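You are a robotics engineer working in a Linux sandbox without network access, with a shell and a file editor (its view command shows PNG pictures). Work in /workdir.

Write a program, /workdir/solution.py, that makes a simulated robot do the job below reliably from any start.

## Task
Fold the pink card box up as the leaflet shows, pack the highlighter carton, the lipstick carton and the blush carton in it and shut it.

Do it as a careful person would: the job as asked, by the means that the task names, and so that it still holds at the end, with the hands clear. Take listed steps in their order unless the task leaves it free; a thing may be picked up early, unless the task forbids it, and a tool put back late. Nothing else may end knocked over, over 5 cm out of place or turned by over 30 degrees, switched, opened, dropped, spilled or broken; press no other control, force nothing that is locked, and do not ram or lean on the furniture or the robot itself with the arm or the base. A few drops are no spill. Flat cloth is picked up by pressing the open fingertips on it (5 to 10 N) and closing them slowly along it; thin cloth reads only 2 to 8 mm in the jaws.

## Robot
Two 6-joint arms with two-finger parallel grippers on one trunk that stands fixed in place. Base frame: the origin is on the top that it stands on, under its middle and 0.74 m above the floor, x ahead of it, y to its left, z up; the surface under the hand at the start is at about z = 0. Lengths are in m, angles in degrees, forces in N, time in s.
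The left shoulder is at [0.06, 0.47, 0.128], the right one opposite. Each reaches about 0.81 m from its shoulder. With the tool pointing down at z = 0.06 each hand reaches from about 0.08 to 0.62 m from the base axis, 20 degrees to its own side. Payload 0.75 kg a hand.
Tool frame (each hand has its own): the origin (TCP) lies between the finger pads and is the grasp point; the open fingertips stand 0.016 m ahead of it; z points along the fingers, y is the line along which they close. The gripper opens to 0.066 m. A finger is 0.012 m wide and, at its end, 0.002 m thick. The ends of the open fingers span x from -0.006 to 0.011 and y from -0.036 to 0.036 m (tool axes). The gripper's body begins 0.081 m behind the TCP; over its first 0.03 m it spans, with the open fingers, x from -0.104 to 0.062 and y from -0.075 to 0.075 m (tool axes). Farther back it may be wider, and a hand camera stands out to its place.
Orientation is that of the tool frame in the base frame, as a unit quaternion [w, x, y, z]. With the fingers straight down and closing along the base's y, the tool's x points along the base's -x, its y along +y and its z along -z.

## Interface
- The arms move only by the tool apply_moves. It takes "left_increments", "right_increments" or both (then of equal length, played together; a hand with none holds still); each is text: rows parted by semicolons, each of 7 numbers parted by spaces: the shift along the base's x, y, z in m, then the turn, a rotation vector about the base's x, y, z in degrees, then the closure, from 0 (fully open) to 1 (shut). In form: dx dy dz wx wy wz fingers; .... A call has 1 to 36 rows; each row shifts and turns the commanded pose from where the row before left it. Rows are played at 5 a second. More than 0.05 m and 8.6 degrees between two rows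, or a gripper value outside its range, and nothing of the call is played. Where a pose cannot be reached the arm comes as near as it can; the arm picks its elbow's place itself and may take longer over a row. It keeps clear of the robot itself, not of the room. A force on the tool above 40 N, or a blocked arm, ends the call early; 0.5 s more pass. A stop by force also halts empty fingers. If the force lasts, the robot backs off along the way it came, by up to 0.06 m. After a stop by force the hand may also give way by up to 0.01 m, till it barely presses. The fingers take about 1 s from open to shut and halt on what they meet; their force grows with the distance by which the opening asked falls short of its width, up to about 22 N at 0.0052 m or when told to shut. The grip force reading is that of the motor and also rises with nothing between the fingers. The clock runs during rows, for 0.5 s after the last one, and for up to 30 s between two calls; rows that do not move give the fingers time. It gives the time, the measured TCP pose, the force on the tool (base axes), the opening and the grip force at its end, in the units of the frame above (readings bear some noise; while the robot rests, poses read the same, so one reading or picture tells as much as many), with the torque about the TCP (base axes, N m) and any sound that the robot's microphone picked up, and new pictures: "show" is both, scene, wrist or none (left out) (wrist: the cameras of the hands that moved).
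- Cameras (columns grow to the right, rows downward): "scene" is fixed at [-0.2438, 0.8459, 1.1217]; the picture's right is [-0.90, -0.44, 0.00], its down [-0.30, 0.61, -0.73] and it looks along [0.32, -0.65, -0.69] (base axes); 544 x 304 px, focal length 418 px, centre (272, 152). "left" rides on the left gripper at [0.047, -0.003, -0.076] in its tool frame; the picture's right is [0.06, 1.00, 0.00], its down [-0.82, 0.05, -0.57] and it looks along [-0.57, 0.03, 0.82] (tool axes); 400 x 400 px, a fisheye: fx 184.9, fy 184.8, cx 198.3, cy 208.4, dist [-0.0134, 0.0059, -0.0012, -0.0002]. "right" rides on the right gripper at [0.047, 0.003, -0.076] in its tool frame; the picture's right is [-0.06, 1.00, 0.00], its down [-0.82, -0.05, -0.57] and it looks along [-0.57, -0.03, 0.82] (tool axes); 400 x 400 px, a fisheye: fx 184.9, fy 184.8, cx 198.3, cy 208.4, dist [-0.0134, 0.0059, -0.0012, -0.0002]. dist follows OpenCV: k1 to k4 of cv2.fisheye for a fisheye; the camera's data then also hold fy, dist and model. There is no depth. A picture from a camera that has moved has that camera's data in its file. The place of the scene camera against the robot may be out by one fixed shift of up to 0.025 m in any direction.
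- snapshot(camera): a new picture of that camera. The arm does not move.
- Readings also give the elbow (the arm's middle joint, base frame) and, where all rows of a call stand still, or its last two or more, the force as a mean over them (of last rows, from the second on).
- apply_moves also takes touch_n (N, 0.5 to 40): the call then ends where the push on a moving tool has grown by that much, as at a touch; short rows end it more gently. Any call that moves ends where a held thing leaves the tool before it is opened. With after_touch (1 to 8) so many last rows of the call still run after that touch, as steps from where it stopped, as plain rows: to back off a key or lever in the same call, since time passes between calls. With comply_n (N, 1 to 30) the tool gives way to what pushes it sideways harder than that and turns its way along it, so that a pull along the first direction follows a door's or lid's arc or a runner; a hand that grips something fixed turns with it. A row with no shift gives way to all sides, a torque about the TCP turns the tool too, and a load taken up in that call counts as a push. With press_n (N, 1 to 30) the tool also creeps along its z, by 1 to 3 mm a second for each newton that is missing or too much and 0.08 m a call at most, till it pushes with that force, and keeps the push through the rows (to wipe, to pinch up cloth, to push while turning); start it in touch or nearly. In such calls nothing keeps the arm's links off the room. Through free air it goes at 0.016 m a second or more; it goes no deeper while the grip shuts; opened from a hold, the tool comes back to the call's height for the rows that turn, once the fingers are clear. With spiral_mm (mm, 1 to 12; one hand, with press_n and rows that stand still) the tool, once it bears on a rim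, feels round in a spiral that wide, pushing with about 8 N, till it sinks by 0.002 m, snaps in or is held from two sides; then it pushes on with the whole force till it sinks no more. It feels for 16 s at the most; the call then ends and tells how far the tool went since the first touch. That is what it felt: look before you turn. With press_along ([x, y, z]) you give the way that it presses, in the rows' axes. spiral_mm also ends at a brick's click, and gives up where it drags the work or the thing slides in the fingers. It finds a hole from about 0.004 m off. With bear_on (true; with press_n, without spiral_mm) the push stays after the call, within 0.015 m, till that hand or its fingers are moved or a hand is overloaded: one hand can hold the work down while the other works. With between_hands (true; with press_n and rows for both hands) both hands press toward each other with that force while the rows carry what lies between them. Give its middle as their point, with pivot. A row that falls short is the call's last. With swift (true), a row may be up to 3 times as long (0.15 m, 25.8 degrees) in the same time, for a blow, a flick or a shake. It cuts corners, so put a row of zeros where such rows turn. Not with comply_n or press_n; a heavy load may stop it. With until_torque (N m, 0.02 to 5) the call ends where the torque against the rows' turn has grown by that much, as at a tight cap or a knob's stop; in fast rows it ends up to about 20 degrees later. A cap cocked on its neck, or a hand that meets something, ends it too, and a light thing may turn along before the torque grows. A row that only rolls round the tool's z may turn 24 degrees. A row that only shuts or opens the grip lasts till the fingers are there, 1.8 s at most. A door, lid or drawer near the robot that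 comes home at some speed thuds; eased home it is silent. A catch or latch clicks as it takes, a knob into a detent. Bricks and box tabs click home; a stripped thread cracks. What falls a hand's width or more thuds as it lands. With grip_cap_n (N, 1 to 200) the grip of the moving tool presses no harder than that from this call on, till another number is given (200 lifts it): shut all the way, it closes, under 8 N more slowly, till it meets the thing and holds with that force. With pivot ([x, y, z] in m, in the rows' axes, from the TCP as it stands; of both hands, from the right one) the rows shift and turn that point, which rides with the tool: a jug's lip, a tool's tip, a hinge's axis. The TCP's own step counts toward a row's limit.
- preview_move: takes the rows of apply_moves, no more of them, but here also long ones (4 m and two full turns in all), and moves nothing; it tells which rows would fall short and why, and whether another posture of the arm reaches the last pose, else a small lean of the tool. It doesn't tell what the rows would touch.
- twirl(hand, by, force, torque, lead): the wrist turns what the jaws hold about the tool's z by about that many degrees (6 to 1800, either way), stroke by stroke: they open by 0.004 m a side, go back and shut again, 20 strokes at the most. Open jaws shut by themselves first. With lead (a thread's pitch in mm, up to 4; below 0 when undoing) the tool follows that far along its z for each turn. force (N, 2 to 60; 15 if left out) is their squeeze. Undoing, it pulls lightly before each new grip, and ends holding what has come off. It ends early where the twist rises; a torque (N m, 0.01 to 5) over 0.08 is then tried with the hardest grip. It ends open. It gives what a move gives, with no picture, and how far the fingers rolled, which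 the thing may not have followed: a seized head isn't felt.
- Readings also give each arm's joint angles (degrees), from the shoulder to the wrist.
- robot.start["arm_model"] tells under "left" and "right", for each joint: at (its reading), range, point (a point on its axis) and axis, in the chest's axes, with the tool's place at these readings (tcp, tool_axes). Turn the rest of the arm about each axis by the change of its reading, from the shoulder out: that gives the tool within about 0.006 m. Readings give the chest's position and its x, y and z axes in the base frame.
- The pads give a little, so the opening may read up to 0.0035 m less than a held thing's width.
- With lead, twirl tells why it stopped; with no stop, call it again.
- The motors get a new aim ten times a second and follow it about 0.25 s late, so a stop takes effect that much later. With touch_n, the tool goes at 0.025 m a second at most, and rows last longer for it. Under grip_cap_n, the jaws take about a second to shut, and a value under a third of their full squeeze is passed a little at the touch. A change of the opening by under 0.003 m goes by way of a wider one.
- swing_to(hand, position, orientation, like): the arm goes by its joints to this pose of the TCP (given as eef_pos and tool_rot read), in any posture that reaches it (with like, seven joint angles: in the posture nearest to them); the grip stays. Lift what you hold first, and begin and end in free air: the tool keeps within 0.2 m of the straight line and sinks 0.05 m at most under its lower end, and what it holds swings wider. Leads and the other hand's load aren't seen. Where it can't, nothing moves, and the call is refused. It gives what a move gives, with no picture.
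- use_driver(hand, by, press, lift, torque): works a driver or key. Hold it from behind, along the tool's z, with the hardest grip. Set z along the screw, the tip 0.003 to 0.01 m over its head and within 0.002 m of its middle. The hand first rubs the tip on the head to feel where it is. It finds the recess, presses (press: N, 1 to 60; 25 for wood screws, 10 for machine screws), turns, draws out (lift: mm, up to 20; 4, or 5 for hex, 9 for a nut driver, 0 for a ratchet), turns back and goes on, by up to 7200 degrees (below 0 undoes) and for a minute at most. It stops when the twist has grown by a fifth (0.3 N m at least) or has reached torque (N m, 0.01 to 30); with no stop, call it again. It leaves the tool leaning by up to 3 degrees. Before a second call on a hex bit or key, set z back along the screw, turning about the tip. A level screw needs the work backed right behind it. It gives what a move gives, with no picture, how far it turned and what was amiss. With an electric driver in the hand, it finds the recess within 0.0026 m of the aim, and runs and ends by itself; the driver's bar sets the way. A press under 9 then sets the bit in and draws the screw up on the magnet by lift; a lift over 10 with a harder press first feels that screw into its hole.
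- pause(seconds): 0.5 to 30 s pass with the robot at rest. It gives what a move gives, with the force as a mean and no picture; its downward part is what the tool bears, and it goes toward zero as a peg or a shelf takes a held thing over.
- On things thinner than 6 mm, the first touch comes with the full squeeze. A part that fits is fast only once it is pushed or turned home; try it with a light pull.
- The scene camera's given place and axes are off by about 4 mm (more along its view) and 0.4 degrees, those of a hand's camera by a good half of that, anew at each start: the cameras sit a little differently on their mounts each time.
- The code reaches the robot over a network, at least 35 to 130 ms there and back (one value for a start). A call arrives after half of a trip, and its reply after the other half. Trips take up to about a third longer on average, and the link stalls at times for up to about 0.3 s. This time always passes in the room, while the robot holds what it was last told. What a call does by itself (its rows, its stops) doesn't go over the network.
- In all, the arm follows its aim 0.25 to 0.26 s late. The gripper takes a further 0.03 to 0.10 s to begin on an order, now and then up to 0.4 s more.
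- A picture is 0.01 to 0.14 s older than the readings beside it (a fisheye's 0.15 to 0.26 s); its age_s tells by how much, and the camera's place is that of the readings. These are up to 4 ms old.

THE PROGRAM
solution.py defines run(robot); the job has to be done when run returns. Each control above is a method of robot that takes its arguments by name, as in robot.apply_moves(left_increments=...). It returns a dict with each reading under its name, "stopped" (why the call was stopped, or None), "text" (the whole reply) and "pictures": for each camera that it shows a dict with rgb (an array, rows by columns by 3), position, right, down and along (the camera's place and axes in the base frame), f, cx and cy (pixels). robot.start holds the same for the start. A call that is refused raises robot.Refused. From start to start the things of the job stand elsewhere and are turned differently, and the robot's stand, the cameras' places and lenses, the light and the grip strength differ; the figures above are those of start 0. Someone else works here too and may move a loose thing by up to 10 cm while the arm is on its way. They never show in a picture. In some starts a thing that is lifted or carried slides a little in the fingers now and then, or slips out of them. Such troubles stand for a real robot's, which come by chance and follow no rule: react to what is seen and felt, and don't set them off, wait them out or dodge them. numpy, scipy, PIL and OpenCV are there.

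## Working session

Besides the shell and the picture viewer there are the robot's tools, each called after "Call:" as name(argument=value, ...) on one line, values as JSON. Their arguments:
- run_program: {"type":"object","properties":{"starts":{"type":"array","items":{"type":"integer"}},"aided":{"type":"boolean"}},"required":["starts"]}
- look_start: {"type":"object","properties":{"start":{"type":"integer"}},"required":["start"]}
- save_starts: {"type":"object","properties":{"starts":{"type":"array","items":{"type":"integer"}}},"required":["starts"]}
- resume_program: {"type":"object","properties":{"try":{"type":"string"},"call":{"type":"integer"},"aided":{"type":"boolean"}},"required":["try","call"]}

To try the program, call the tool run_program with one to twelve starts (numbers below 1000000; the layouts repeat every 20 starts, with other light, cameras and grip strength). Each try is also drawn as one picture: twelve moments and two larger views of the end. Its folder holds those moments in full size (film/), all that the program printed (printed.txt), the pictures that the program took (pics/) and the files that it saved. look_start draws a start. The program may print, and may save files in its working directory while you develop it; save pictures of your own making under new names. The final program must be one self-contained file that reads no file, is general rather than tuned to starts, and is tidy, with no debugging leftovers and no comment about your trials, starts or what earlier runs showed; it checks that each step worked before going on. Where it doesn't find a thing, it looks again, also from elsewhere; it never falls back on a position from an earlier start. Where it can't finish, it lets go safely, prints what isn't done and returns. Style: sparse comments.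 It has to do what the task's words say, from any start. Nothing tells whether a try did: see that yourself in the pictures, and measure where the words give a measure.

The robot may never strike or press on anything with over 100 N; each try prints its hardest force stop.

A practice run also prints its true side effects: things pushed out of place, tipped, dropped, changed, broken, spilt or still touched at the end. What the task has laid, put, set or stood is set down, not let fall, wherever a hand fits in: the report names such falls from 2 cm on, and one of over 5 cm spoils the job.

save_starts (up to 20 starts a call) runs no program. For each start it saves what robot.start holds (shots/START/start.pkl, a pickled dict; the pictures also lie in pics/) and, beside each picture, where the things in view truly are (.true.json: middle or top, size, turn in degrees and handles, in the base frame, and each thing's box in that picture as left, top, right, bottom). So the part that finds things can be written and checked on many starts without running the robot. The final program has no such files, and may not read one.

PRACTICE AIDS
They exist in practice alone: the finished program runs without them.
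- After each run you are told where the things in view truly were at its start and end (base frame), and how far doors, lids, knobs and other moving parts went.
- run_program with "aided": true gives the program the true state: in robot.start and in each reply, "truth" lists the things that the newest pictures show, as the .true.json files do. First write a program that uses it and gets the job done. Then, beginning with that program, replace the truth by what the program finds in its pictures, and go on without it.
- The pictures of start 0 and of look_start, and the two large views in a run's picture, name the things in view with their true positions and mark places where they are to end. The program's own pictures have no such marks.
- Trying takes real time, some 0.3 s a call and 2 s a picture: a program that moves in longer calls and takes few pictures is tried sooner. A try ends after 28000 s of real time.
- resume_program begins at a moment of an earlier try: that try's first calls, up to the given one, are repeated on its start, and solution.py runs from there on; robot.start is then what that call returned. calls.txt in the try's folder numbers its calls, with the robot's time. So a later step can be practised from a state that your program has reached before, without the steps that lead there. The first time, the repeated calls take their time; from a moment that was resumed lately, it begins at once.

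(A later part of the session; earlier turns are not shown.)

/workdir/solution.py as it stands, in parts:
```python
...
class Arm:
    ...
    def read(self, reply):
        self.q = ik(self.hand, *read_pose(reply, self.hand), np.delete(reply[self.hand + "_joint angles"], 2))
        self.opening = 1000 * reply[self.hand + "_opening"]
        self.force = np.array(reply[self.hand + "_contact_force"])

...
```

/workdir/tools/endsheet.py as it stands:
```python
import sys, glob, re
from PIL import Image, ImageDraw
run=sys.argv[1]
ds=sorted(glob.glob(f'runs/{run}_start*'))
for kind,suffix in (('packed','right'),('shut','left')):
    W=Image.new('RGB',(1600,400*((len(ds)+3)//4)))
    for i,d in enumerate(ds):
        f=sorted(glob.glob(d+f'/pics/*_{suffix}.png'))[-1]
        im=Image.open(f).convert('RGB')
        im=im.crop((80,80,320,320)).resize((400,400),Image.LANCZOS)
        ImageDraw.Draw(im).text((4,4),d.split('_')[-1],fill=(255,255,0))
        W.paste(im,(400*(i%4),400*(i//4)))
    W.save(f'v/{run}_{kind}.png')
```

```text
truly, at the start (base frame, m): pink card box middle [0.186, 0.026, 0.001], turned -119.0 degrees; highlighter carton middle [0.076, -0.251, 0.017], turned -86.0 degrees; pink card box inside top [0.188, 0.025, 0.003], turned -119.0 degrees; lipstick carton middle [0.164, -0.253, 0.019], turned -97.0 degrees; blush carton middle [0.251, -0.256, 0.017], turned -100.0 degrees; white wash cloth middle [0.305, -0.442, 0.019], its own corners [[0.378, -0.394, 0.003], [0.371, -0.505, 0.003], [0.236, -0.401, 0.003], [0.378, -0.367, 0.013]], 36% lying open; narrow work board middle [0.164, -0.253, 0.004], turned -92.0 degrees; pink card box right lid wing middle [0.295, -0.156, 0.001], turned to 0.0 degrees (shut 90.0, open 0.0); pink card box right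 back ear middle [0.21, -0.121, 0.001], turned to 0.0 degrees (shut 90.0, open 0.0); lilac tray middle [0.44, -0.705, 0.018], turned -90.0 degrees; pink card box lid flap middle [0.416, -0.101, 0.001], turned to 0.0 degrees (shut 90.0, open 0.0); white tray middle [0.125, -0.662, 0.018], turned -90.0 degrees
truly, at the end (base frame, m): pink card box inside top [0.244, 0.027, 0.003], turned -9.0 degrees; narrow work board middle [0.164, -0.253, 0.004], turned -92.0 degrees; white wash cloth middle [0.305, -0.442, 0.019], its own corners [[0.378, -0.394, 0.003], [0.371, -0.505, 0.003], [0.236, -0.401, 0.003], [0.378, -0.367, 0.013]], 36% lying open; pink card box back wall middle [0.254, 0.092, 0.028], turned to 87.6 degrees (shut 90.0, open 0.0); pink card box wall top middle [0.234, -0.037, 0.054], turned to 83.7 degrees (shut 90.0, open 0.0); pink card box lid middle [0.245, 0.032, 0.054], turned to 92.0 degrees (shut 90.0, open 0.0); pink card box front wall middle [0.234, -0.039, 0.028], turned to 89.5 degrees (shut 90.0, open 0.0); pink card box inner wall middle [0.235, -0.033, 0.029], turned to 95.5 degrees (shut 90.0, open 0.0); pink card box lid flap middle [0.235, -0.029, 0.033], turned to 87.8 degrees (shut 90.0, open 0.0); pink card box left lid wing middle [0.158, 0.042, 0.035], turned to 89.7 degrees (shut 90.0, open 0.0); pink card box left side middle [0.154, 0.04, 0.028], turned to 89.9 degrees (shut 90.0, open 0.0); pink card box right side middle [0.334, 0.011, 0.028], turned to 89.6 degrees (shut 90.0, open 0.0); box leaflet middle [0.593, -0.031, 0.133], turned -85.0 degrees
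truly, parts that move: pink card box right lid wing turns from 90 (shut) to 0 (open) degrees: 0 at the start, 0 to 171.2 on the way, 89.4 at the end; pink card box right back ear turns from 90 (shut) to 0 (open) degrees: 0 at the start, -80.4 to 161 on the way, 89.5 at the end; pink card box lid flap turns from 90 (shut) to 0 (open) degrees: 0 at the start, 0 to 105.4 on the way, 87.8 at the end; pink card box lid turns from 90 (shut) to 0 (open) degrees: -0 at the start, -5.8 to 92 on the way, 92 at the end; pink card box right side turns from 90 (shut) to 0 (open) degrees: -0 at the start, -0 to 163.4 on the way, 89.6 at the end; pink card box back wall turns from 90 (shut) to 0 (open) degrees: -0 at the start, -1.3 to 87.6 on the way, 87.6 at the end; pink card box right front ear turns from 90 (shut) to 0 (open) degrees: -0 at the start, -79.6 to 162 on the way, 89.6 at the end; pink card box left lid wing turns from 90 (shut) to 0 (open) degrees: 0 at the start, 0 to 172 on the way, 89.7 at the end
The box is folded, packed and shut.

start 1022: the program ran to its end; ended at 950 s after 398 calls; force stops 0; side effects: none; picture: runs/056_start1022/film.png
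truly, at the start (base frame, m): pink card box middle [0.192, -0.034, 0.001], turned -98.0 degrees; highlighter carton middle [0.066, -0.263, 0.017], turned -83.0 degrees; pink card box inside top [0.194, -0.034, 0.003], turned -98.0 degrees; lipstick carton middle [0.154, -0.261, 0.019], turned -94.0 degrees; blush carton middle [0.242, -0.259, 0.017], turned -97.0 degrees; white wash cloth middle [0.305, -0.442, 0.019], its own corners [[0.377, -0.395, 0.003], [0.37, -0.505, 0.003], [0.236, -0.401, 0.003], [0.378, -0.367, 0.013]], 36% lying open; narrow work board middle [0.154, -0.261, 0.004], turned -89.0 degrees; white tray middle [0.125, -0.662, 0.018], turned -90.0 degrees; lilac tray middle [0.44, -0.705, 0.018], turned -90.0 degrees; pink card box right back ear middle [0.266, -0.163, 0.001], turned to 0.0 degrees (shut 90.0, open 0.0); pink card box right lid wing middle [0.358, -0.165, 0.001], turned to 0.0 degrees (shut 90.0, open 0.0)
truly, at the end (base frame, m): pink card box inside top [0.238, 0.023, 0.003], turned -10.0 degrees; narrow work board middle [0.154, -0.261, 0.004], turned -89.0 degrees; white wash cloth middle [0.305, -0.442, 0.019], its own corners [[0.377, -0.395, 0.003], [0.37, -0.505, 0.003], [0.236, -0.401, 0.003], [0.378, -0.367, 0.013]], 36% lying open; pink card box back wall middle [0.249, 0.087, 0.028], turned to 87.6 degrees (shut 90.0, open 0.0); pink card box wall top middle [0.227, -0.041, 0.054], turned to 83.5 degrees (shut 90.0, open 0.0); pink card box lid middle [0.239, 0.028, 0.055], turned to 91.6 degrees (shut 90.0, open 0.0); pink card box front wall middle [0.227, -0.044, 0.028], turned to 89.5 degrees (shut 90.0, open 0.0); pink card box lid flap middle [0.229, -0.034, 0.033], turned to 88.1 degrees (shut 90.0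, open 0.0); pink card box inner wall middle [0.228, -0.038, 0.029], turned to 95.6 degrees (shut 90.0, open 0.0); pink card box left lid wing middle [0.152, 0.039, 0.035], turned to 90.1 degrees (shut 90.0, open 0.0); pink card box left side middle [0.148, 0.036, 0.028], turned to 90.1 degrees (shut 90.0, open 0.0); pink card box right side middle [0.328, 0.006, 0.028], turned to 89.2 degrees (shut 90.0, open 0.0); box leaflet middle [0.591, -0.029, 0.133], turned -86.0 degrees
truly, parts that move: pink card box right back ear turns from 90 (shut) to 0 (open) degrees: 0 at the start, -80.4 to 162.9 on the way, 89.5 at the end; pink card box right lid wing turns from 90 (shut) to 0 (open) degrees: 0 at the start, 0 to 172 on the way, 91.3 at the end; pink card box right side turns from 90 (shut) to 0 (open) degrees: -0 at the start, -0 to 163.3 on the way, 89.2 at the end; pink card box right front ear turns from 90 (shut) to 0 (open) degrees: -0 at the start, -79.2 to 163.8 on the way, 89.6 at the end; pink card box back wall turns from 90 (shut) to 0 (open) degrees: -0 at the start, -1.4 to 87.6 on the way, 87.6 at the end; pink card box lid turns from 90 (shut) to 0 (open) degrees: -0 at the start, -5.3 to 91.6 on the way, 91.6 at the end; pink card box lid flap turns from 90 (shut) to 0 (open) degrees: 0 at the start, 0 to 104.5 on the way, 88.1 at the end; pink card box front wall turns from 90 (shut) to 0 (open) degrees: -0 at the start, -0.1 to 90.5 on the way, 89.5 at the end
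The box is folded, packed and shut.

start 1040: the program ran to its end; ended at 955 s after 390 calls; force stops 0; side effects: none; picture: runs/056_start1040/film.png
truly, at the start (base frame, m): pink card box middle [0.155, -0.057, 0.001], turned -113.0 degrees; highlighter carton middle [0.01, -0.301, 0.017], turned -92.0 degrees; pink card box inside top [0.157, -0.058, 0.003], turned -113.0 degrees; lipstick carton middle [0.097, -0.313, 0.019], turned -103.0 degrees; blush carton middle [0.184, -0.325, 0.017], turned -106.0 degrees; pink card box left back ear middle [0.285, 0.015, 0.001], turned to 0.0 degrees (shut 90.0, open 0.0); pink card box left lid wing middle [0.365, -0.03, 0.001], turned to 0.0 degrees (shut 90.0, open 0.0); pink card box left side middle [0.201, 0.051, 0.001], turned to -0.0 degrees (shut 90.0, open 0.0); pink card box back wall middle [0.24, -0.093, 0.001], turned to -0.0 degrees (shut 90.0, open 0.0); pink card box lid middle [0.32, -0.127, 0.001], turned to -0.0 degrees (shut 90.0, open 0.0); pink card box lid flap middle [0.397, -0.16, 0.001], turned to 0.0 degrees (shut 90.0, open 0.0); pink card box left front ear middle [0.116, 0.087, 0.001], turned to -0.0 degrees (shut 90.0, open 0.0); white wash cloth middle [0.305, -0.492, 0.019], its own corners [[0.377, -0.445, 0.003], [0.37, -0.555, 0.003], [0.236, -0.451, 0.003], [0.378, -0.417, 0.013]], 36% lying open; pink card box front wall middle [0.07, -0.021, 0.001], turned to -0.0 degrees (shut 90.0, open 0.0); pink card box right back ear middle [0.193, -0.201, 0.001], turned to 0.0 degrees (shut 90.0, open 0.0); pink card box right lid wing middle [0.282, -0.227, 0.001], turned to 0.0 degrees (shut 90.0, open 0.0)
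truly, at the end (base frame, m): pink card box inside top [0.245, 0.028, 0.003], turned -9.0 degrees; pink card box back wall middle [0.255, 0.092, 0.028], turned to 87.7 degrees (shut 90.0, open 0.0); narrow work board middle [0.097, -0.312, 0.004], turned -98.0 degrees; pink card box wall top middle [0.235, -0.036, 0.054], turned to 83.6 degrees (shut 90.0, open 0.0); white wash cloth middle [0.305, -0.492, 0.019], its own corners [[0.377, -0.445, 0.003], [0.37, -0.555, 0.003], [0.236, -0.451, 0.003], [0.378, -0.417, 0.013]], 36% lying open; pink card box lid middle [0.246, 0.032, 0.053], turned to 93.0 degrees (shut 90.0, open 0.0); pink card box front wall middle [0.234, -0.039, 0.028], turned to 89.5 degrees (shut 90.0, open 0.0); pink card box inner wall middle [0.235, -0.033, 0.029], turned to 95.5 degrees (shut 90.0, open 0.0); pink card box lid flap middle [0.236, -0.029, 0.03], turned to 86.8 degrees (shut 90.0, open 0.0); pink card box left lid wing middle [0.159, 0.043, 0.033], turned to 90.2 degrees (shut 90.0, open 0.0); pink card box left side middle [0.154, 0.04, 0.028], turned to 89.9 degrees (shut 90.0, open 0.0); pink card box right side middle [0.335, 0.012, 0.028], turned to 89.6 degrees (shut 90.0, open 0.0); box leaflet middle [0.58, -0.009, 0.133], turned -84.0 degrees
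truly, parts that move: pink card box left back ear turns from 90 (shut) to 0 (open) degrees: 0 at the start, -80.4 to 161.6 on the way, 89.5 at the end; pink card box left lid wing turns from 90 (shut) to 0 (open) degrees: 0 at the start, 0 to 172 on the way, 90.2 at the end; pink card box left side turns from 90 (shut) to 0 (open) degrees: -0 at the start, -0 to 163.6 on the way, 89.9 at the end; pink card box back wall turns from 90 (shut) to 0 (open) degrees: -0 at the start, -1.2 to 87.7 on the way, 87.7 at the end; pink card box lid turns from 90 (shut) to 0 (open) degrees: -0 at the start, -3.7 to 93 on the way, 93 at the end; pink card box lid flap turns from 90 (shut) to 0 (open) degrees: 0 at the start, 0 to 106.7 on the way, 86.8 at the end; pink card box left front ear turns from 90 (shut) to 0 (open) degrees: -0 at the start, -80 to 163.3 on the way, 89.6 at the end; pink card box front wall turns from 90 (shut) to 0 (open) degrees: -0 at the start, -0.1 to 90.5 on the way, 89.5 at the end
The box is folded, packed and shut.
```

```bash
cd /workdir && ./py tools/endsheet.py 056 && cmp solution.py keep/final_056.py && cmp solution.py runs/056_start802/solution.py && wc solution.py
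```

```text
 1292  7694 59333 solution.py
```

View /workdir/v/056_packed.png

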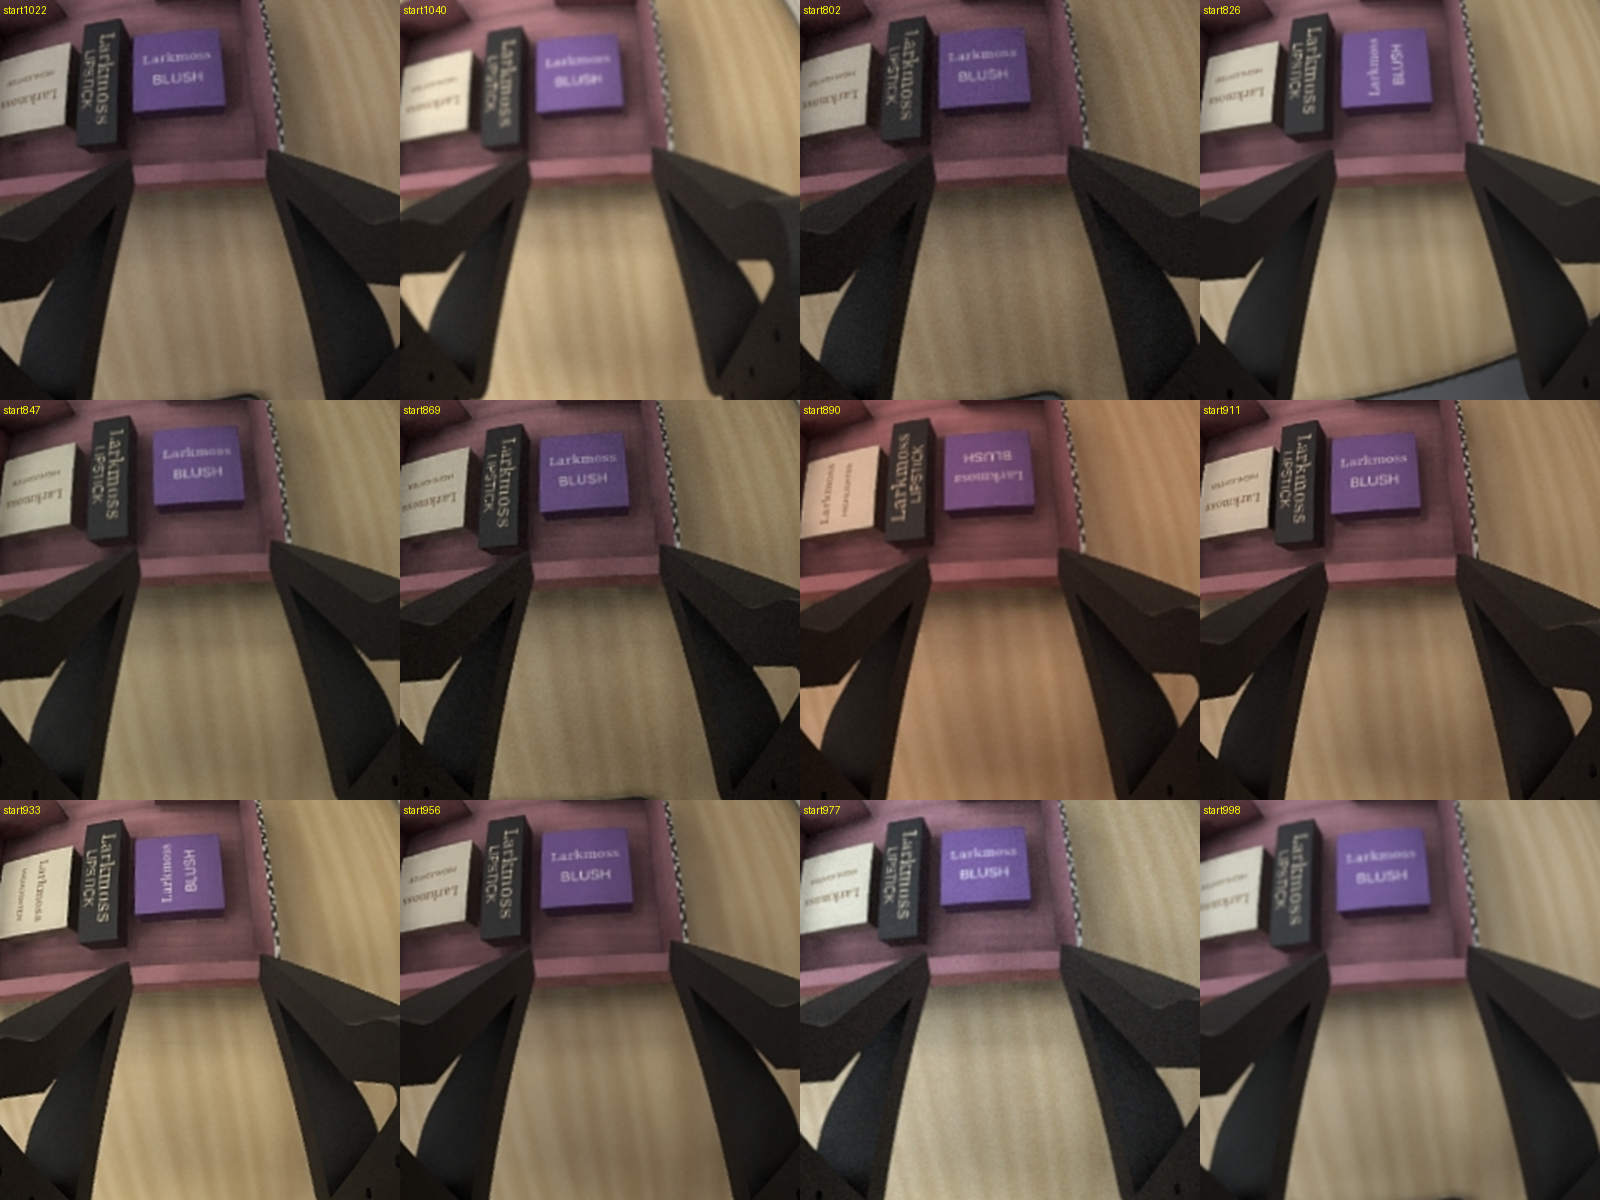

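View /workdir/v/056_shut.png

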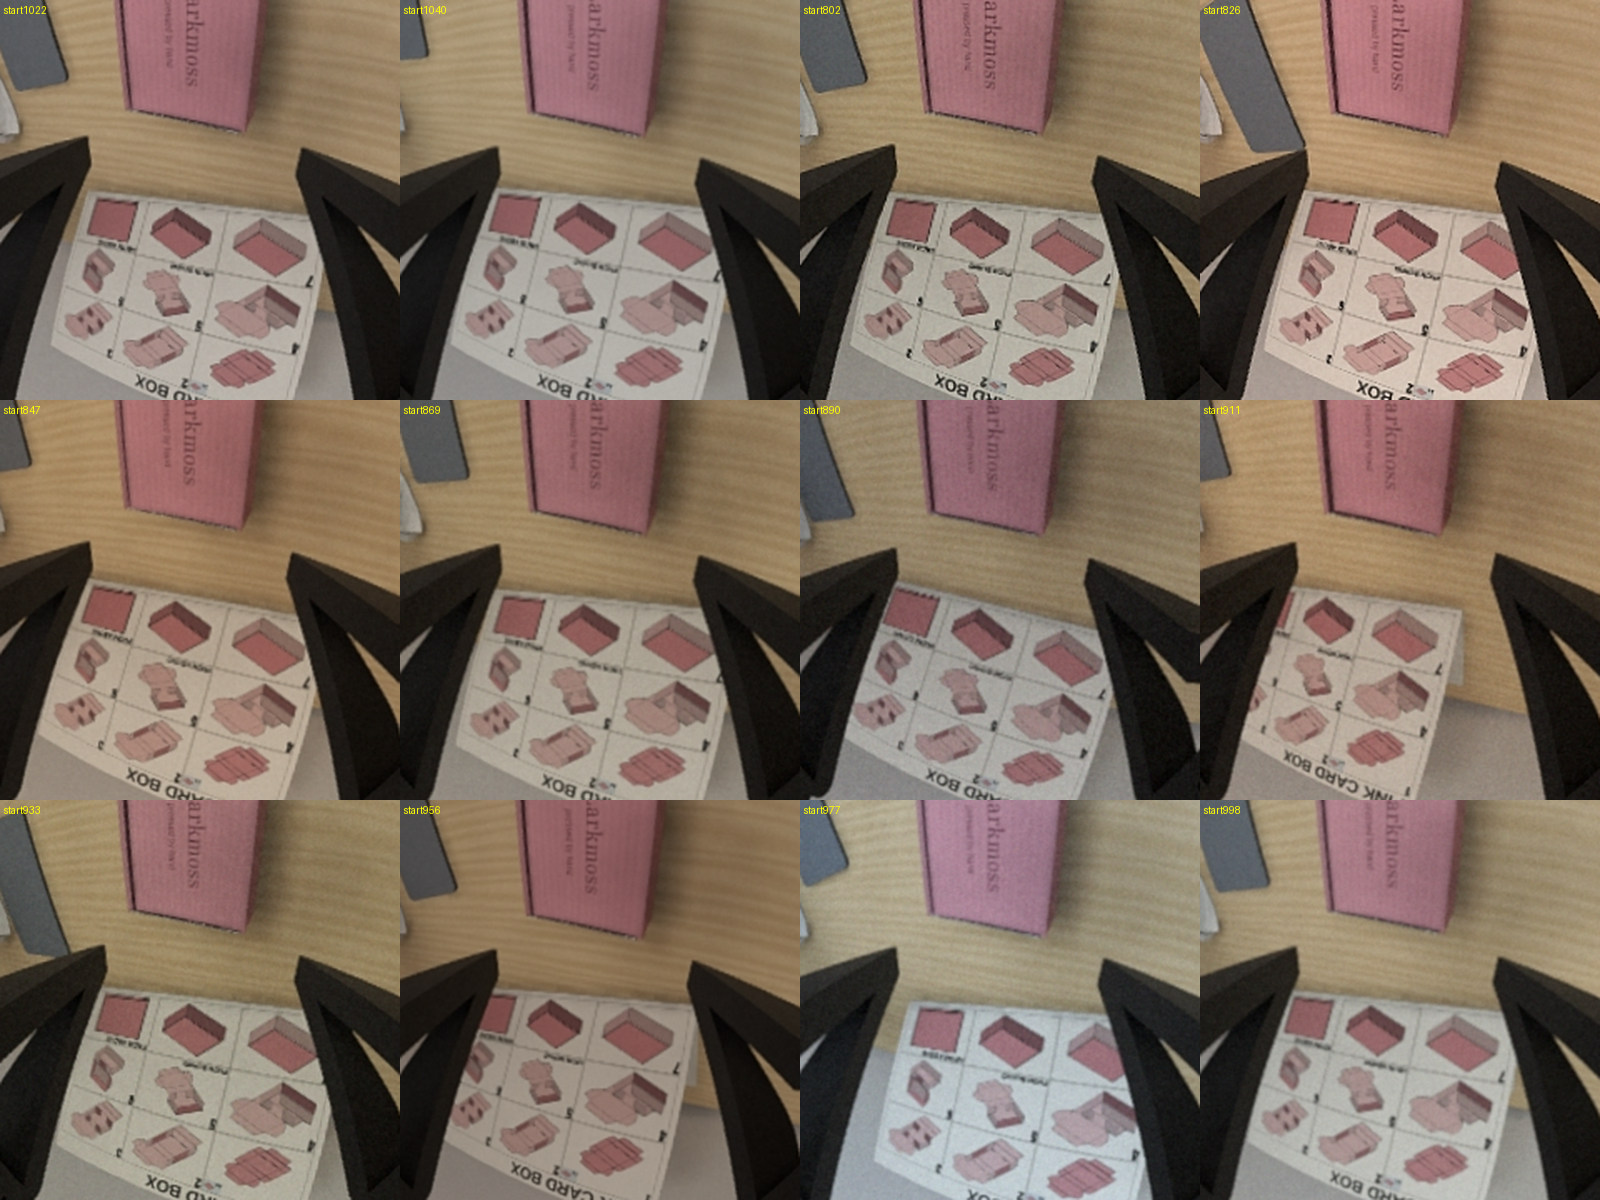

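```bash
cd /workdir && grep -n '#\|"""\|print(\|open(\|truth\|pickle' solution.py | cut -c1-150; python3 -m pyflakes solution.py 2>&1 | head; python3 - <<'E'
import re
s=open('/workdir/solution.py').read()
for n in set(re.findall(r'def (\w+)',s))|set(re.findall(r'\b([A-Z][A-Z_]{2,})\b',s)):
    if len(re.findall(r'\b'+n+r'\b',s))<2: print('used once:',n)
E
```

```text
1:"""Folds the flat card box as its leaflet shows, packs the three cartons in it and shuts it.
4:"""
76:# ---------------------------------------------------------------- arms
81:# Per joint: how far friction lets it trail, and how far it hangs under its own weight.
100:    """The tool's pose, given the joints' offsets and the shift and tilt of the arm's mount."""
135:# Per joint: how far it yields to a torque, in degrees per N mm.
152:    """Where one fingertip (or, as finger 0, their middle) is to go and how it is to push. None keeps a value."""
161:    """Tool axes for a hand that leans toward one bearing and has its camera on another."""
174:    """Turns wanted fingertip poses into rows, allowing for joint offsets, friction and softness."""
221:        """Tilt vector and camera bearing, the latter unwound so that the wrist never passes its stop."""
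259:# ---------------------------------------------------------------- the box
260:# Box frame: x runs from the middle of the base toward the lid, y to the left.
301:    """Turn and shift that carry each panel from the flat blank to its folded place."""
315:# ---------------------------------------------------------------- pictures
319:    """One picture of a hand's camera, with the posture that it was taken in."""
357:        """+1 where pink card shows, -1 where something else does, 0 where it is too dark to tell."""
383:    """The rim of each panel's face that is turned toward the eye, in the base frame."""
409:    """For the model's outline: which points have a card edge nearby, where it is, its normal, and the share found."""
432:    """Fits the pose and the free hinges to the card's edges; also gives the share of the outline that was found."""
461:    """The best few poses on a grid, by how much of the model falls on card."""
473:    """Pose of the flat blank as an uncalibrated camera sees it, and the share of its outline that was found."""
487:    """Pose and hinge angles of the partly folded box, given how it last stood and which folds were tried since."""
517:    """Fits each arm's joint offsets, mount and camera seat, and the blank's pose, to pictures of the flat blank."""
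540:# ---------------------------------------------------------------- cartons
542:# edge and ink are the least sharpness and print that count; place is the carton's y in the box.
553:    """Points of a grid over the plane of a carton's top, and their pixels."""
571:    """Contrast and pose of the rectangle of the carton's size that shows a step all along its four sides."""
592:def best_print(shot, carton, around, pitch, turns):
593:    """Likeness and pose of the two lines of light print that show even where the black carton is lost in shadow."""
616:        _, rough = best_print(shot, carton, pose, 1, range(0, 360, 5))
617:        likeness, seen = best_print(shot, carton, rough, 0.5, range(-4, 5))
625:    """How strong a line of print there is on the supposed carton; shadows and gaps have none."""
631:# ---------------------------------------------------------------- moving and looking
636:# Sideways offset from the blank, lean bearing, tilt and camera bearing, for the left hand.
644:    """Both arms. Ways are given in the box's frame unless another is named."""
679:                # Card that only brushes both fingers also counts as held.
698:        """Puts the arm in its working posture; unlike rows, this leaves no doubt about the commanded pose."""
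702:            # A straight elbow may buckle either way; curling the whole arm bends it the right way.
732:        """Opens and withdraws the hands, last the one that holds the box down."""
741:        """A picture of a spot in the base frame; the hand leans toward its shoulder as far as reach demands."""
753:        """Finds the flat blank and calibrates both arms on it."""
780:        """Measures the box's pose and hinges, from other places and with the other hand if need be."""
795:        """Brings hands over the box and, unless it is already held, makes sure that it is still there."""
803:        """Presses shut fingers on the card."""
815:        """Takes an upright panel between the fingers."""
823:        """Lowers the hand in small steps till it meets something; gives the fingertips' height."""
834:# ---------------------------------------------------------------- the job
836:# Poses of the box (x, y, yaw) at which the hands can do each fold, and a clear route for turning it between them.
906:        """Lifts a flat panel by friction: one fingertip pushes on its cut edge and swings it about the hinge."""
931:        """Gets a finger behind a lifted panel and folds it far enough past its place to allow for springing back."""
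1004:        """Breaks the front wall's crease: one hand holds that wall flat while the other tips the box up about it."""
1049:        """Pinches the inner wall against the front wall, low down, and pushes its tabs into their slots."""
1079:        # With the side held upright, the ears stop the front wall and the next crease takes the bend.
1093:        # The flap keeps some spring: that is what holds the lid shut.
1111:        """Breaks the back wall's crease by lifting the lid at its left wing."""
1171:        """Takes a carton; gives where it lay and how far the fingertips are above its underside."""
1177:        # A narrower opening gets in between cartons that lie close together.
1198:            # It has slid or turned in the fingers; a light grip lets it settle flat.
1212:        # Close to its own shoulder the hand has room only if it leans away.
1246:        # The front finger curls the flap in while the rear one stays on the lid.
1281:                print(f"While {name}: {trouble}")
1292:    print("Not done: " + "; ".join(name for name, _ in steps) if steps else "The box is folded, packed and shut.")
python3.13: No module named pyflakes
used once: BORDER_REPLICATE
used once: MORPH_ELLIPSE
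used once: run
used once: MORPH_CLOSE
```

Call:
run_program(starts=[23401,51763,77124,130285,248608,361472,405934,592115,688359,731207,846511,954018])

```text
start 23401: the program ran to its end; ended at 948 s after 379 calls; force stops 0; side effects: none; picture: runs/057_start23401/film.png
truly, at the start (base frame, m): pink card box middle [0.165, -0.074, 0.001], turned -75.0 degrees; highlighter carton middle [0.281, -0.303, 0.017], turned 101.0 degrees; pink card box inside top [0.167, -0.074, 0.003], turned -75.0 degrees; lipstick carton middle [0.193, -0.311, 0.019], turned 90.0 degrees; blush carton middle [0.106, -0.319, 0.017], turned 87.0 degrees; white wash cloth middle [0.305, -0.492, 0.019], its own corners [[0.378, -0.444, 0.003], [0.371, -0.555, 0.003], [0.236, -0.451, 0.003], [0.378, -0.417, 0.013]], 36% lying open; narrow work board middle [0.193, -0.311, 0.004], turned 95.0 degrees; pink card box right side middle [0.196, -0.188, 0.001], turned to -0.0 degrees (shut 90.0, open 0.0); pink card box right back ear middle [0.284, -0.164, 0.001], turned to 0.0 degrees (shut 90.0, open 0.0); pink card box right front ear middle [0.107, -0.212, 0.001], turned to -0.0 degrees (shut 90.0, open 0.0); pink card box right lid wing middle [0.369, -0.13, 0.001], turned to 0.0 degrees (shut 90.0, open 0.0)
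truly, at the end (base frame, m): pink card box inside top [0.242, 0.021, 0.003], turned -10.0 degrees; narrow work board middle [0.193, -0.311, 0.004], turned 95.0 degrees; pink card box back wall middle [0.253, 0.086, 0.028], turned to 87.7 degrees (shut 90.0, open 0.0); pink card box wall top middle [0.231, -0.042, 0.054], turned to 83.8 degrees (shut 90.0, open 0.0); white wash cloth middle [0.305, -0.492, 0.019], its own corners [[0.378, -0.444, 0.003], [0.371, -0.555, 0.003], [0.236, -0.451, 0.003], [0.378, -0.417, 0.013]], 36% lying open; pink card box lid middle [0.243, 0.026, 0.055], turned to 91.4 degrees (shut 90.0, open 0.0); pink card box front wall middle [0.23, -0.045, 0.028], turned to 89.5 degrees (shut 90.0, open 0.0); pink card box lid flap middle [0.232, -0.035, 0.033], turned to 88.3 degrees (shut 90.0, open 0.0); pink card box inner wall middle [0.231, -0.039, 0.029], turned to 95.4 degrees (shut 90.0, open 0.0); pink card box left lid wing middle [0.156, 0.038, 0.035], turned to 89.9 degrees (shut 90.0, open 0.0); pink card box left side middle [0.151, 0.036, 0.028], turned to 89.8 degrees (shut 90.0, open 0.0); pink card box right side middle [0.332, 0.004, 0.028], turned to 89.2 degrees (shut 90.0, open 0.0); box leaflet middle [0.589, 0.019, 0.133], turned -94.0 degrees
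truly, parts that move: pink card box right side turns from 90 (shut) to 0 (open) degrees: -0 at the start, -0 to 163.2 on the way, 89.2 at the end; pink card box right back ear turns from 90 (shut) to 0 (open) degrees: 0 at the start, -80.4 to 163.3 on the way, 89.5 at the end; pink card box right front ear turns from 90 (shut) to 0 (open) degrees: -0 at the start, -78.9 to 163.5 on the way, 89.6 at the end; pink card box right lid wing turns from 90 (shut) to 0 (open) degrees: 0 at the start, 0 to 172 on the way, 90.9 at the end; pink card box back wall turns from 90 (shut) to 0 (open) degrees: -0 at the start, -1.2 to 88.1 on the way, 87.7 at the end; pink card box front wall turns from 90 (shut) to 0 (open) degrees: -0 at the start, -0.1 to 90.5 on the way, 89.5 at the end; pink card box lid turns from 90 (shut) to 0 (open) degrees: -0 at the start, -5.9 to 91.4 on the way, 91.4 at the end; pink card box wall top turns from 90 (shut) to 0 (open) degrees: -0 at the start, -0 to 98.4 on the way, 83.8 at the end
The box is folded, packed and shut.

start 51763: the program ran to its end; ended at 1003 s after 424 calls; force stops 0; side effects: none; picture: runs/057_start51763/film.png
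truly, at the start (base frame, m): pink card box middle [0.169, 0.031, 0.001], turned -102.0 degrees; highlighter carton middle [0.059, -0.241, 0.017], turned -84.0 degrees; pink card box inside top [0.171, 0.031, 0.003], turned -102.0 degrees; lipstick carton middle [0.147, -0.242, 0.019], turned -95.0 degrees; blush carton middle [0.235, -0.242, 0.017], turned -98.0 degrees; white wash cloth middle [0.305, -0.442, 0.019], its own corners [[0.378, -0.394, 0.003], [0.371, -0.505, 0.003], [0.236, -0.401, 0.003], [0.378, -0.367, 0.013]], 36% lying open; narrow work board middle [0.147, -0.242, 0.004], turned -90.0 degrees; pink card box left back ear middle [0.282, 0.127, 0.001], turned to 0.0 degrees (shut 90.0, open 0.0); pink card box right back ear middle [0.235, -0.102, 0.001], turned to 0.0 degrees (shut 90.0, open 0.0); pink card box right lid wing middle [0.326, -0.111, 0.001], turned to 0.0 degrees (shut 90.0, open 0.0); white tray middle [0.125, -0.662, 0.018], turned -90.0 degrees; pink card box left lid wing middle [0.37, 0.099, 0.001], turned to 0.0 degrees (shut 90.0, open 0.0); pink card box left side middle [0.193, 0.146, 0.001], turned to -0.0 degrees (shut 90.0, open 0.0); pink card box right side middle [0.145, -0.084, 0.001], turned to -0.0 degrees (shut 90.0, open 0.0)
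truly, at the end (base frame, m): pink card box inside top [0.239, 0.025, 0.003], turned -9.0 degrees; narrow work board middle [0.147, -0.242, 0.004], turned -90.0 degrees; white wash cloth middle [0.305, -0.442, 0.019], its own corners [[0.378, -0.394, 0.003], [0.371, -0.505, 0.003], [0.236, -0.401, 0.003], [0.378, -0.367, 0.013]], 36% lying open; pink card box back wall middle [0.25, 0.089, 0.028], turned to 88.4 degrees (shut 90.0, open 0.0); pink card box wall top middle [0.229, -0.038, 0.054], turned to 83.5 degrees (shut 90.0, open 0.0); pink card box lid middle [0.24, 0.03, 0.053], turned to 92.5 degrees (shut 90.0, open 0.0); pink card box front wall middle [0.229, -0.041, 0.028], turned to 89.5 degrees (shut 90.0, open 0.0); pink card box inner wall middle [0.23, -0.035, 0.029], turned to 95.7 degrees (shut 90.0, open 0.0); pink card box lid flap middle [0.23, -0.031, 0.03], turned to 87.5 degrees (shut 90.0, open 0.0); pink card box left lid wing middle [0.153, 0.041, 0.033], turned to 88.9 degrees (shut 90.0, open 0.0); pink card box left side middle [0.149, 0.038, 0.028], turned to 90.0 degrees (shut 90.0, open 0.0); pink card box right side middle [0.33, 0.009, 0.028], turned to 89.3 degrees (shut 90.0, open 0.0); box leaflet middle [0.581, -0.022, 0.133], turned -84.0 degrees
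truly, parts that move: pink card box left back ear turns from 90 (shut) to 0 (open) degrees: 0 at the start, -80.4 to 162.3 on the way, 89.5 at the end; pink card box right back ear turns from 90 (shut) to 0 (open) degrees: 0 at the start, -80.4 to 162.8 on the way, 89.5 at the end; pink card box right lid wing turns from 90 (shut) to 0 (open) degrees: 0 at the start, 0 to 172 on the way, 90.1 at the end; pink card box left lid wing turns from 90 (shut) to 0 (open) degrees: 0 at the start, 0 to 172 on the way, 88.9 at the end; pink card box left side turns from 90 (shut) to 0 (open) degrees: -0 at the start, -0 to 163.7 on the way, 90 at the end; pink card box right side turns from 90 (shut) to 0 (open) degrees: -0 at the start, -0 to 162.9 on the way, 89.3 at the end; pink card box lid turns from 90 (shut) to 0 (open) degrees: -0 at the start, -7.4 to 92.5 on the way, 92.5 at the end; pink card box back wall turns from 90 (shut) to 0 (open) degrees: -0 at the start, -1.2 to 88.8 on the way, 88.4 at the end
The box is folded, packed and shut.

start 77124: the program ran to its end; ended at 957 s after 392 calls; force stops 0; side effects: none; picture: runs/057_start77124/film.png
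truly, at the start (base frame, m): pink card box middle [0.164, -0.012, 0.001], turned -99.0 degrees; highlighter carton middle [0.029, -0.322, 0.017], turned -84.0 degrees; pink card box inside top [0.166, -0.013, 0.003], turned -99.0 degrees; lipstick carton middle [0.117, -0.322, 0.019], turned -95.0 degrees; blush carton middle [0.205, -0.322, 0.017], turned -98.0 degrees; white wash cloth middle [0.305, -0.492, 0.019], its own corners [[0.377, -0.445, 0.003], [0.37, -0.555, 0.003], [0.236, -0.451, 0.003], [0.378, -0.417, 0.013]], 36% lying open; narrow work board middle [0.117, -0.322, 0.004], turned -90.0 degrees; white tray middle [0.125, -0.712, 0.018], turned -90.0 degrees; lilac tray middle [0.44, -0.755, 0.018], turned -90.0 degrees; pink card box right lid wing middle [0.328, -0.147, 0.001], turned to 0.0 degrees (shut 90.0, open 0.0); pink card box right back ear middle [0.236, -0.143, 0.001], turned to 0.0 degrees (shut 90.0, open 0.0)
truly, at the end (base frame, m): pink card box inside top [0.246, 0.027, 0.003], turned -10.0 degrees; pink card box back wall middle [0.257, 0.091, 0.028], turned to 87.7 degrees (shut 90.0, open 0.0); narrow work board middle [0.117, -0.322, 0.004], turned -90.0 degrees; pink card box wall top middle [0.235, -0.037, 0.054], turned to 83.8 degrees (shut 90.0, open 0.0); white wash cloth middle [0.305, -0.492, 0.019], its own corners [[0.377, -0.445, 0.003], [0.37, -0.555, 0.003], [0.236, -0.451, 0.003], [0.378, -0.417, 0.013]], 36% lying open; pink card box lid middle [0.247, 0.032, 0.053], turned to 93.4 degrees (shut 90.0, open 0.0); pink card box front wall middle [0.235, -0.039, 0.028], turned to 89.5 degrees (shut 90.0, open 0.0); pink card box inner wall middle [0.236, -0.033, 0.029], turned to 95.4 degrees (shut 90.0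, open 0.0); pink card box lid flap middle [0.236, -0.029, 0.029], turned to 86.4 degrees (shut 90.0, open 0.0); pink card box left lid wing middle [0.16, 0.044, 0.033], turned to 89.0 degrees (shut 90.0, open 0.0); pink card box left side middle [0.155, 0.041, 0.028], turned to 89.8 degrees (shut 90.0, open 0.0); pink card box right side middle [0.336, 0.01, 0.028], turned to 89.8 degrees (shut 90.0, open 0.0); box leaflet middle [0.597, -0.09, 0.133], turned -87.0 degrees
truly, parts that move: pink card box right lid wing turns from 90 (shut) to 0 (open) degrees: 0 at the start, 0 to 171.5 on the way, 89 at the end; pink card box right back ear turns from 90 (shut) to 0 (open) degrees: 0 at the start, -80.4 to 162.6 on the way, 89.5 at the end; pink card box left back ear turns from 90 (shut) to 0 (open) degrees: 0 at the start, -80.4 to 161.8 on the way, 89.5 at the end; pink card box left side turns from 90 (shut) to 0 (open) degrees: -0 at the start, -0 to 163.3 on the way, 89.8 at the end; pink card box left front ear turns from 90 (shut) to 0 (open) degrees: -0 at the start, -79.5 to 162.8 on the way, 89.6 at the end; pink card box left lid wing turns from 90 (shut) to 0 (open) degrees: 0 at the start, 0 to 172 on the way, 89 at the end; pink card box back wall turns from 90 (shut) to 0 (open) degrees: -0 at the start, -1.3 to 87.7 on the way, 87.7 at the end; pink card box lid turns from 90 (shut) to 0 (open) degrees: -0 at the start, -1.1 to 93.4 on the way, 93.4 at the end
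The box is folded, packed and shut.

start 130285: the program ran to its end; ended at 983 s after 398 calls; force stops 0; side effects: none; picture: runs/057_start130285/film.png
truly, at the start (base frame, m): pink card box middle [0.19, -0.044, 0.001], turned -112.0 degrees; highlighter carton middle [0.047, -0.306, 0.017], turned -84.0 degrees; pink card box inside top [0.191, -0.045, 0.003], turned -112.0 degrees; lipstick carton middle [0.135, -0.306, 0.019], turned -95.0 degrees; blush carton middle [0.223, -0.307, 0.017], turned -98.0 degrees; white wash cloth middle [0.305, -0.492, 0.019], its own corners [[0.378, -0.444, 0.003], [0.371, -0.555, 0.003], [0.236, -0.451, 0.003], [0.378, -0.417, 0.013]], 36% lying open; pink card box right lid wing middle [0.318, -0.213, 0.001], turned to 0.0 degrees (shut 90.0, open 0.0); narrow work board middle [0.135, -0.306, 0.004], turned -90.0 degrees; pink card box right back ear middle [0.229, -0.188, 0.001], turned to 0.0 degrees (shut 90.0, open 0.0); pink card box lid flap middle [0.432, -0.144, 0.001], turned to 0.0 degrees (shut 90.0, open 0.0); pink card box lid middle [0.356, -0.113, 0.001], turned to -0.0 degrees (shut 90.0, open 0.0); pink card box right side middle [0.145, -0.153, 0.001], turned to -0.0 degrees (shut 90.0, open 0.0); pink card box back wall middle [0.275, -0.079, 0.001], turned to -0.0 degrees (shut 90.0, open 0.0)
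truly, at the end (base frame, m): pink card box inside top [0.236, 0.025, 0.003], turned -9.0 degrees; narrow work board middle [0.135, -0.306, 0.004], turned -90.0 degrees; pink card box back wall middle [0.247, 0.089, 0.028], turned to 87.7 degrees (shut 90.0, open 0.0); white wash cloth middle [0.305, -0.492, 0.019], its own corners [[0.378, -0.444, 0.003], [0.371, -0.555, 0.003], [0.236, -0.451, 0.003], [0.378, -0.417, 0.013]], 36% lying open; pink card box wall top middle [0.225, -0.039, 0.054], turned to 83.6 degrees (shut 90.0, open 0.0); pink card box lid middle [0.237, 0.029, 0.053], turned to 92.9 degrees (shut 90.0, open 0.0); pink card box front wall middle [0.225, -0.042, 0.028], turned to 89.5 degrees (shut 90.0, open 0.0); pink card box inner wall middle [0.226, -0.036, 0.029], turned to 95.6 degrees (shut 90.0, open 0.0); pink card box lid flap middle [0.227, -0.032, 0.03], turned to 86.9 degrees (shut 90.0, open 0.0); pink card box left lid wing middle [0.15, 0.041, 0.033], turned to 89.6 degrees (shut 90.0, open 0.0); pink card box left side middle [0.146, 0.038, 0.028], turned to 90.0 degrees (shut 90.0, open 0.0); pink card box right side middle [0.326, 0.008, 0.028], turned to 89.6 degrees (shut 90.0, open 0.0); box leaflet middle [0.613, -0.126, 0.133], turned -91.0 degrees
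truly, parts that move: pink card box right lid wing turns from 90 (shut) to 0 (open) degrees: 0 at the start, 0 to 171.1 on the way, 89.2 at the end; pink card box right back ear turns from 90 (shut) to 0 (open) degrees: 0 at the start, -80.4 to 162 on the way, 89.5 at the end; pink card box lid flap turns from 90 (shut) to 0 (open) degrees: 0 at the start, 0 to 103.7 on the way, 86.9 at the end; pink card box lid turns from 90 (shut) to 0 (open) degrees: -0 at the start, -5.8 to 92.9 on the way, 92.9 at the end; pink card box right side turns from 90 (shut) to 0 (open) degrees: -0 at the start, -0 to 163.5 on the way, 89.6 at the end; pink card box back wall turns from 90 (shut) to 0 (open) degrees: -0 at the start, -1.3 to 87.7 on the way, 87.7 at the end; pink card box right front ear turns from 90 (shut) to 0 (open) degrees: -0 at the start, -79.8 to 163.7 on the way, 89.6 at the end; pink card box left lid wing turns from 90 (shut) to 0 (open) degrees: 0 at the start, 0 to 171.9 on the way, 89.6 at the end
The box is folded, packed and shut.

start 248608: the program ran to its end; ended at 934 s after 382 calls; force stops 0; side effects: none; picture: runs/057_start248608/film.png
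truly, at the start (base frame, m): pink card box middle [0.155, -0.092, 0.001], turned -103.0 degrees; highlighter carton middle [0.054, -0.334, 0.017], turned -80.0 degrees; pink card box inside top [0.156, -0.092, 0.003], turned -103.0 degrees; lipstick carton middle [0.142, -0.329, 0.019], turned -91.0 degrees; blush carton middle [0.229, -0.323, 0.017], turned -94.0 degrees; white wash cloth middle [0.305, -0.492, 0.019], its own corners [[0.378, -0.444, 0.003], [0.371, -0.555, 0.003], [0.236, -0.451, 0.003], [0.378, -0.417, 0.013]], 36% lying open; pink card box right lid wing middle [0.309, -0.237, 0.001], turned to 0.0 degrees (shut 90.0, open 0.0); pink card box right back ear middle [0.217, -0.227, 0.001], turned to 0.0 degrees (shut 90.0, open 0.0); narrow work board middle [0.142, -0.329, 0.004], turned -86.0 degrees; pink card box lid flap middle [0.411, -0.151, 0.001], turned to 0.0 degrees (shut 90.0, open 0.0); pink card box lid middle [0.33, -0.132, 0.001], turned to -0.0 degrees (shut 90.0, open 0.0); pink card box right side middle [0.128, -0.207, 0.001], turned to -0.0 degrees (shut 90.0, open 0.0); pink card box back wall middle [0.244, -0.112, 0.001], turned to -0.0 degrees (shut 90.0, open 0.0)
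truly, at the end (base frame, m): pink card box inside top [0.242, 0.026, 0.003], turned -10.0 degrees; narrow work board middle [0.142, -0.329, 0.004], turned -86.0 degrees; pink card box back wall middle [0.253, 0.09, 0.028], turned to 87.6 degrees (shut 90.0, open 0.0); white wash cloth middle [0.305, -0.492, 0.019], its own corners [[0.378, -0.444, 0.003], [0.371, -0.555, 0.003], [0.236, -0.451, 0.003], [0.378, -0.417, 0.013]], 36% lying open; pink card box wall top middle [0.23, -0.037, 0.054], turned to 83.6 degrees (shut 90.0, open 0.0); pink card box lid middle [0.243, 0.031, 0.054], turned to 92.1 degrees (shut 90.0, open 0.0); pink card box front wall middle [0.23, -0.04, 0.028], turned to 89.5 degrees (shut 90.0, open 0.0); pink card box inner wall middle [0.231, -0.034, 0.029], turned to 95.6 degrees (shut 90.0, open 0.0); pink card box lid flap middle [0.232, -0.03, 0.032], turned to 87.7 degrees (shut 90.0, open 0.0); pink card box left lid wing middle [0.156, 0.043, 0.034], turned to 89.7 degrees (shut 90.0, open 0.0); pink card box left side middle [0.152, 0.041, 0.028], turned to 90.1 degrees (shut 90.0, open 0.0); pink card box right side middle [0.331, 0.009, 0.028], turned to 89.7 degrees (shut 90.0, open 0.0); box leaflet middle [0.581, 0.036, 0.133], turned -88.0 degrees
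truly, parts that move: pink card box right lid wing turns from 90 (shut) to 0 (open) degrees: 0 at the start, 0 to 172 on the way, 89.7 at the end; pink card box right back ear turns from 90 (shut) to 0 (open) degrees: 0 at the start, -80.4 to 161.5 on the way, 89.5 at the end; pink card box lid flap turns from 90 (shut) to 0 (open) degrees: 0 at the start, 0 to 101.4 on the way, 87.7 at the end; pink card box lid turns from 90 (shut) to 0 (open) degrees: -0 at the start, -3.6 to 92.1 on the way, 92.1 at the end; pink card box right side turns from 90 (shut) to 0 (open) degrees: -0 at the start, -0 to 163.5 on the way, 89.7 at the end; pink card box back wall turns from 90 (shut) to 0 (open) degrees: -0 at the start, -1.3 to 87.6 on the way, 87.6 at the end; pink card box right front ear turns from 90 (shut) to 0 (open) degrees: -0 at the start, -79.8 to 162.5 on the way, 89.6 at the end; pink card box left lid wing turns from 90 (shut) to 0 (open) degrees: 0 at the start, 0 to 172 on the way, 89.7 at the end
The box is folded, packed and shut.

start 361472: the program ran to its end; ended at 988 s after 404 calls; force stops 0; side effects: none; picture: runs/057_start361472/film.png
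truly, at the start (base frame, m): pink card box middle [0.168, -0.041, 0.001], turned -66.0 degrees; highlighter carton middle [0.028, -0.312, 0.017], turned -84.0 degrees; pink card box inside top [0.17, -0.04, 0.003], turned -66.0 degrees; lipstick carton middle [0.116, -0.311, 0.019], turned -95.0 degrees; blush carton middle [0.204, -0.311, 0.017], turned -98.0 degrees; white wash cloth middle [0.305, -0.492, 0.019], its own corners [[0.378, -0.444, 0.003], [0.371, -0.555, 0.003], [0.236, -0.451, 0.003], [0.378, -0.417, 0.013]], 36% lying open; narrow work board middle [0.116, -0.311, 0.004], turned -90.0 degrees; pink card box left lid wing middle [0.293, 0.13, 0.001], turned to 0.0 degrees (shut 90.0, open 0.0); pink card box right side middle [0.215, -0.149, 0.001], turned to -0.0 degrees (shut 90.0, open 0.0); pink card box right front ear middle [0.131, -0.185, 0.001], turned to -0.0 degrees (shut 90.0, open 0.0); pink card box right back ear middle [0.299, -0.112, 0.001], turned to 0.0 degrees (shut 90.0, open 0.0)
truly, at the end (base frame, m): pink card box inside top [0.245, 0.023, 0.003], turned -10.0 degrees; narrow work board middle [0.116, -0.311, 0.004], turned -90.0 degrees; pink card box back wall middle [0.256, 0.087, 0.028], turned to 87.7 degrees (shut 90.0, open 0.0); white wash cloth middle [0.305, -0.492, 0.019], its own corners [[0.378, -0.444, 0.003], [0.371, -0.555, 0.003], [0.236, -0.451, 0.003], [0.378, -0.417, 0.013]], 36% lying open; pink card box wall top middle [0.233, -0.041, 0.054], turned to 83.8 degrees (shut 90.0, open 0.0); pink card box lid middle [0.246, 0.028, 0.054], turned to 92.5 degrees (shut 90.0, open 0.0); pink card box front wall middle [0.233, -0.043, 0.028], turned to 89.5 degrees (shut 90.0, open 0.0); pink card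 box inner wall middle [0.234, -0.037, 0.029], turned to 95.4 degrees (shut 90.0, open 0.0); pink card box lid flap middle [0.235, -0.033, 0.031], turned to 87.3 degrees (shut 90.0, open 0.0); pink card box left lid wing middle [0.159, 0.04, 0.034], turned to 89.3 degrees (shut 90.0, open 0.0); pink card box left side middle [0.155, 0.037, 0.028], turned to 90.2 degrees (shut 90.0, open 0.0); pink card box right side middle [0.334, 0.005, 0.028], turned to 89.9 degrees (shut 90.0, open 0.0); box leaflet middle [0.605, -0.036, 0.133], turned -92.0 degrees
truly, parts that move: pink card box left lid wing turns from 90 (shut) to 0 (open) degrees: 0 at the start, 0 to 172 on the way, 89.3 at the end; pink card box right side turns from 90 (shut) to 0 (open) degrees: -0 at the start, -0 to 163.6 on the way, 89.9 at the end; pink card box right front ear turns from 90 (shut) to 0 (open) degrees: -0 at the start, -80 to 163.6 on the way, 89.6 at the end; pink card box right back ear turns from 90 (shut) to 0 (open) degrees: 0 at the start, -80.4 to 163.3 on the way, 89.5 at the end; pink card box right lid wing turns from 90 (shut) to 0 (open) degrees: 0 at the start, 0 to 172 on the way, 89.7 at the end; pink card box front wall turns from 90 (shut) to 0 (open) degrees: -0 at the start, -0.1 to 90.5 on the way, 89.5 at the end; pink card box back wall turns from 90 (shut) to 0 (open) degrees: -0 at the start, -1.3 to 87.7 on the way, 87.7 at the end; pink card box wall top turns from 90 (shut) to 0 (open) degrees: -0 at the start, -0 to 98.4 on the way, 83.8 at the end
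The box is folded, packed and shut.

start 405934: the program ran to its end; ended at 964 s after 402 calls; force stops 0; side effects: none; picture: runs/057_start405934/film.png
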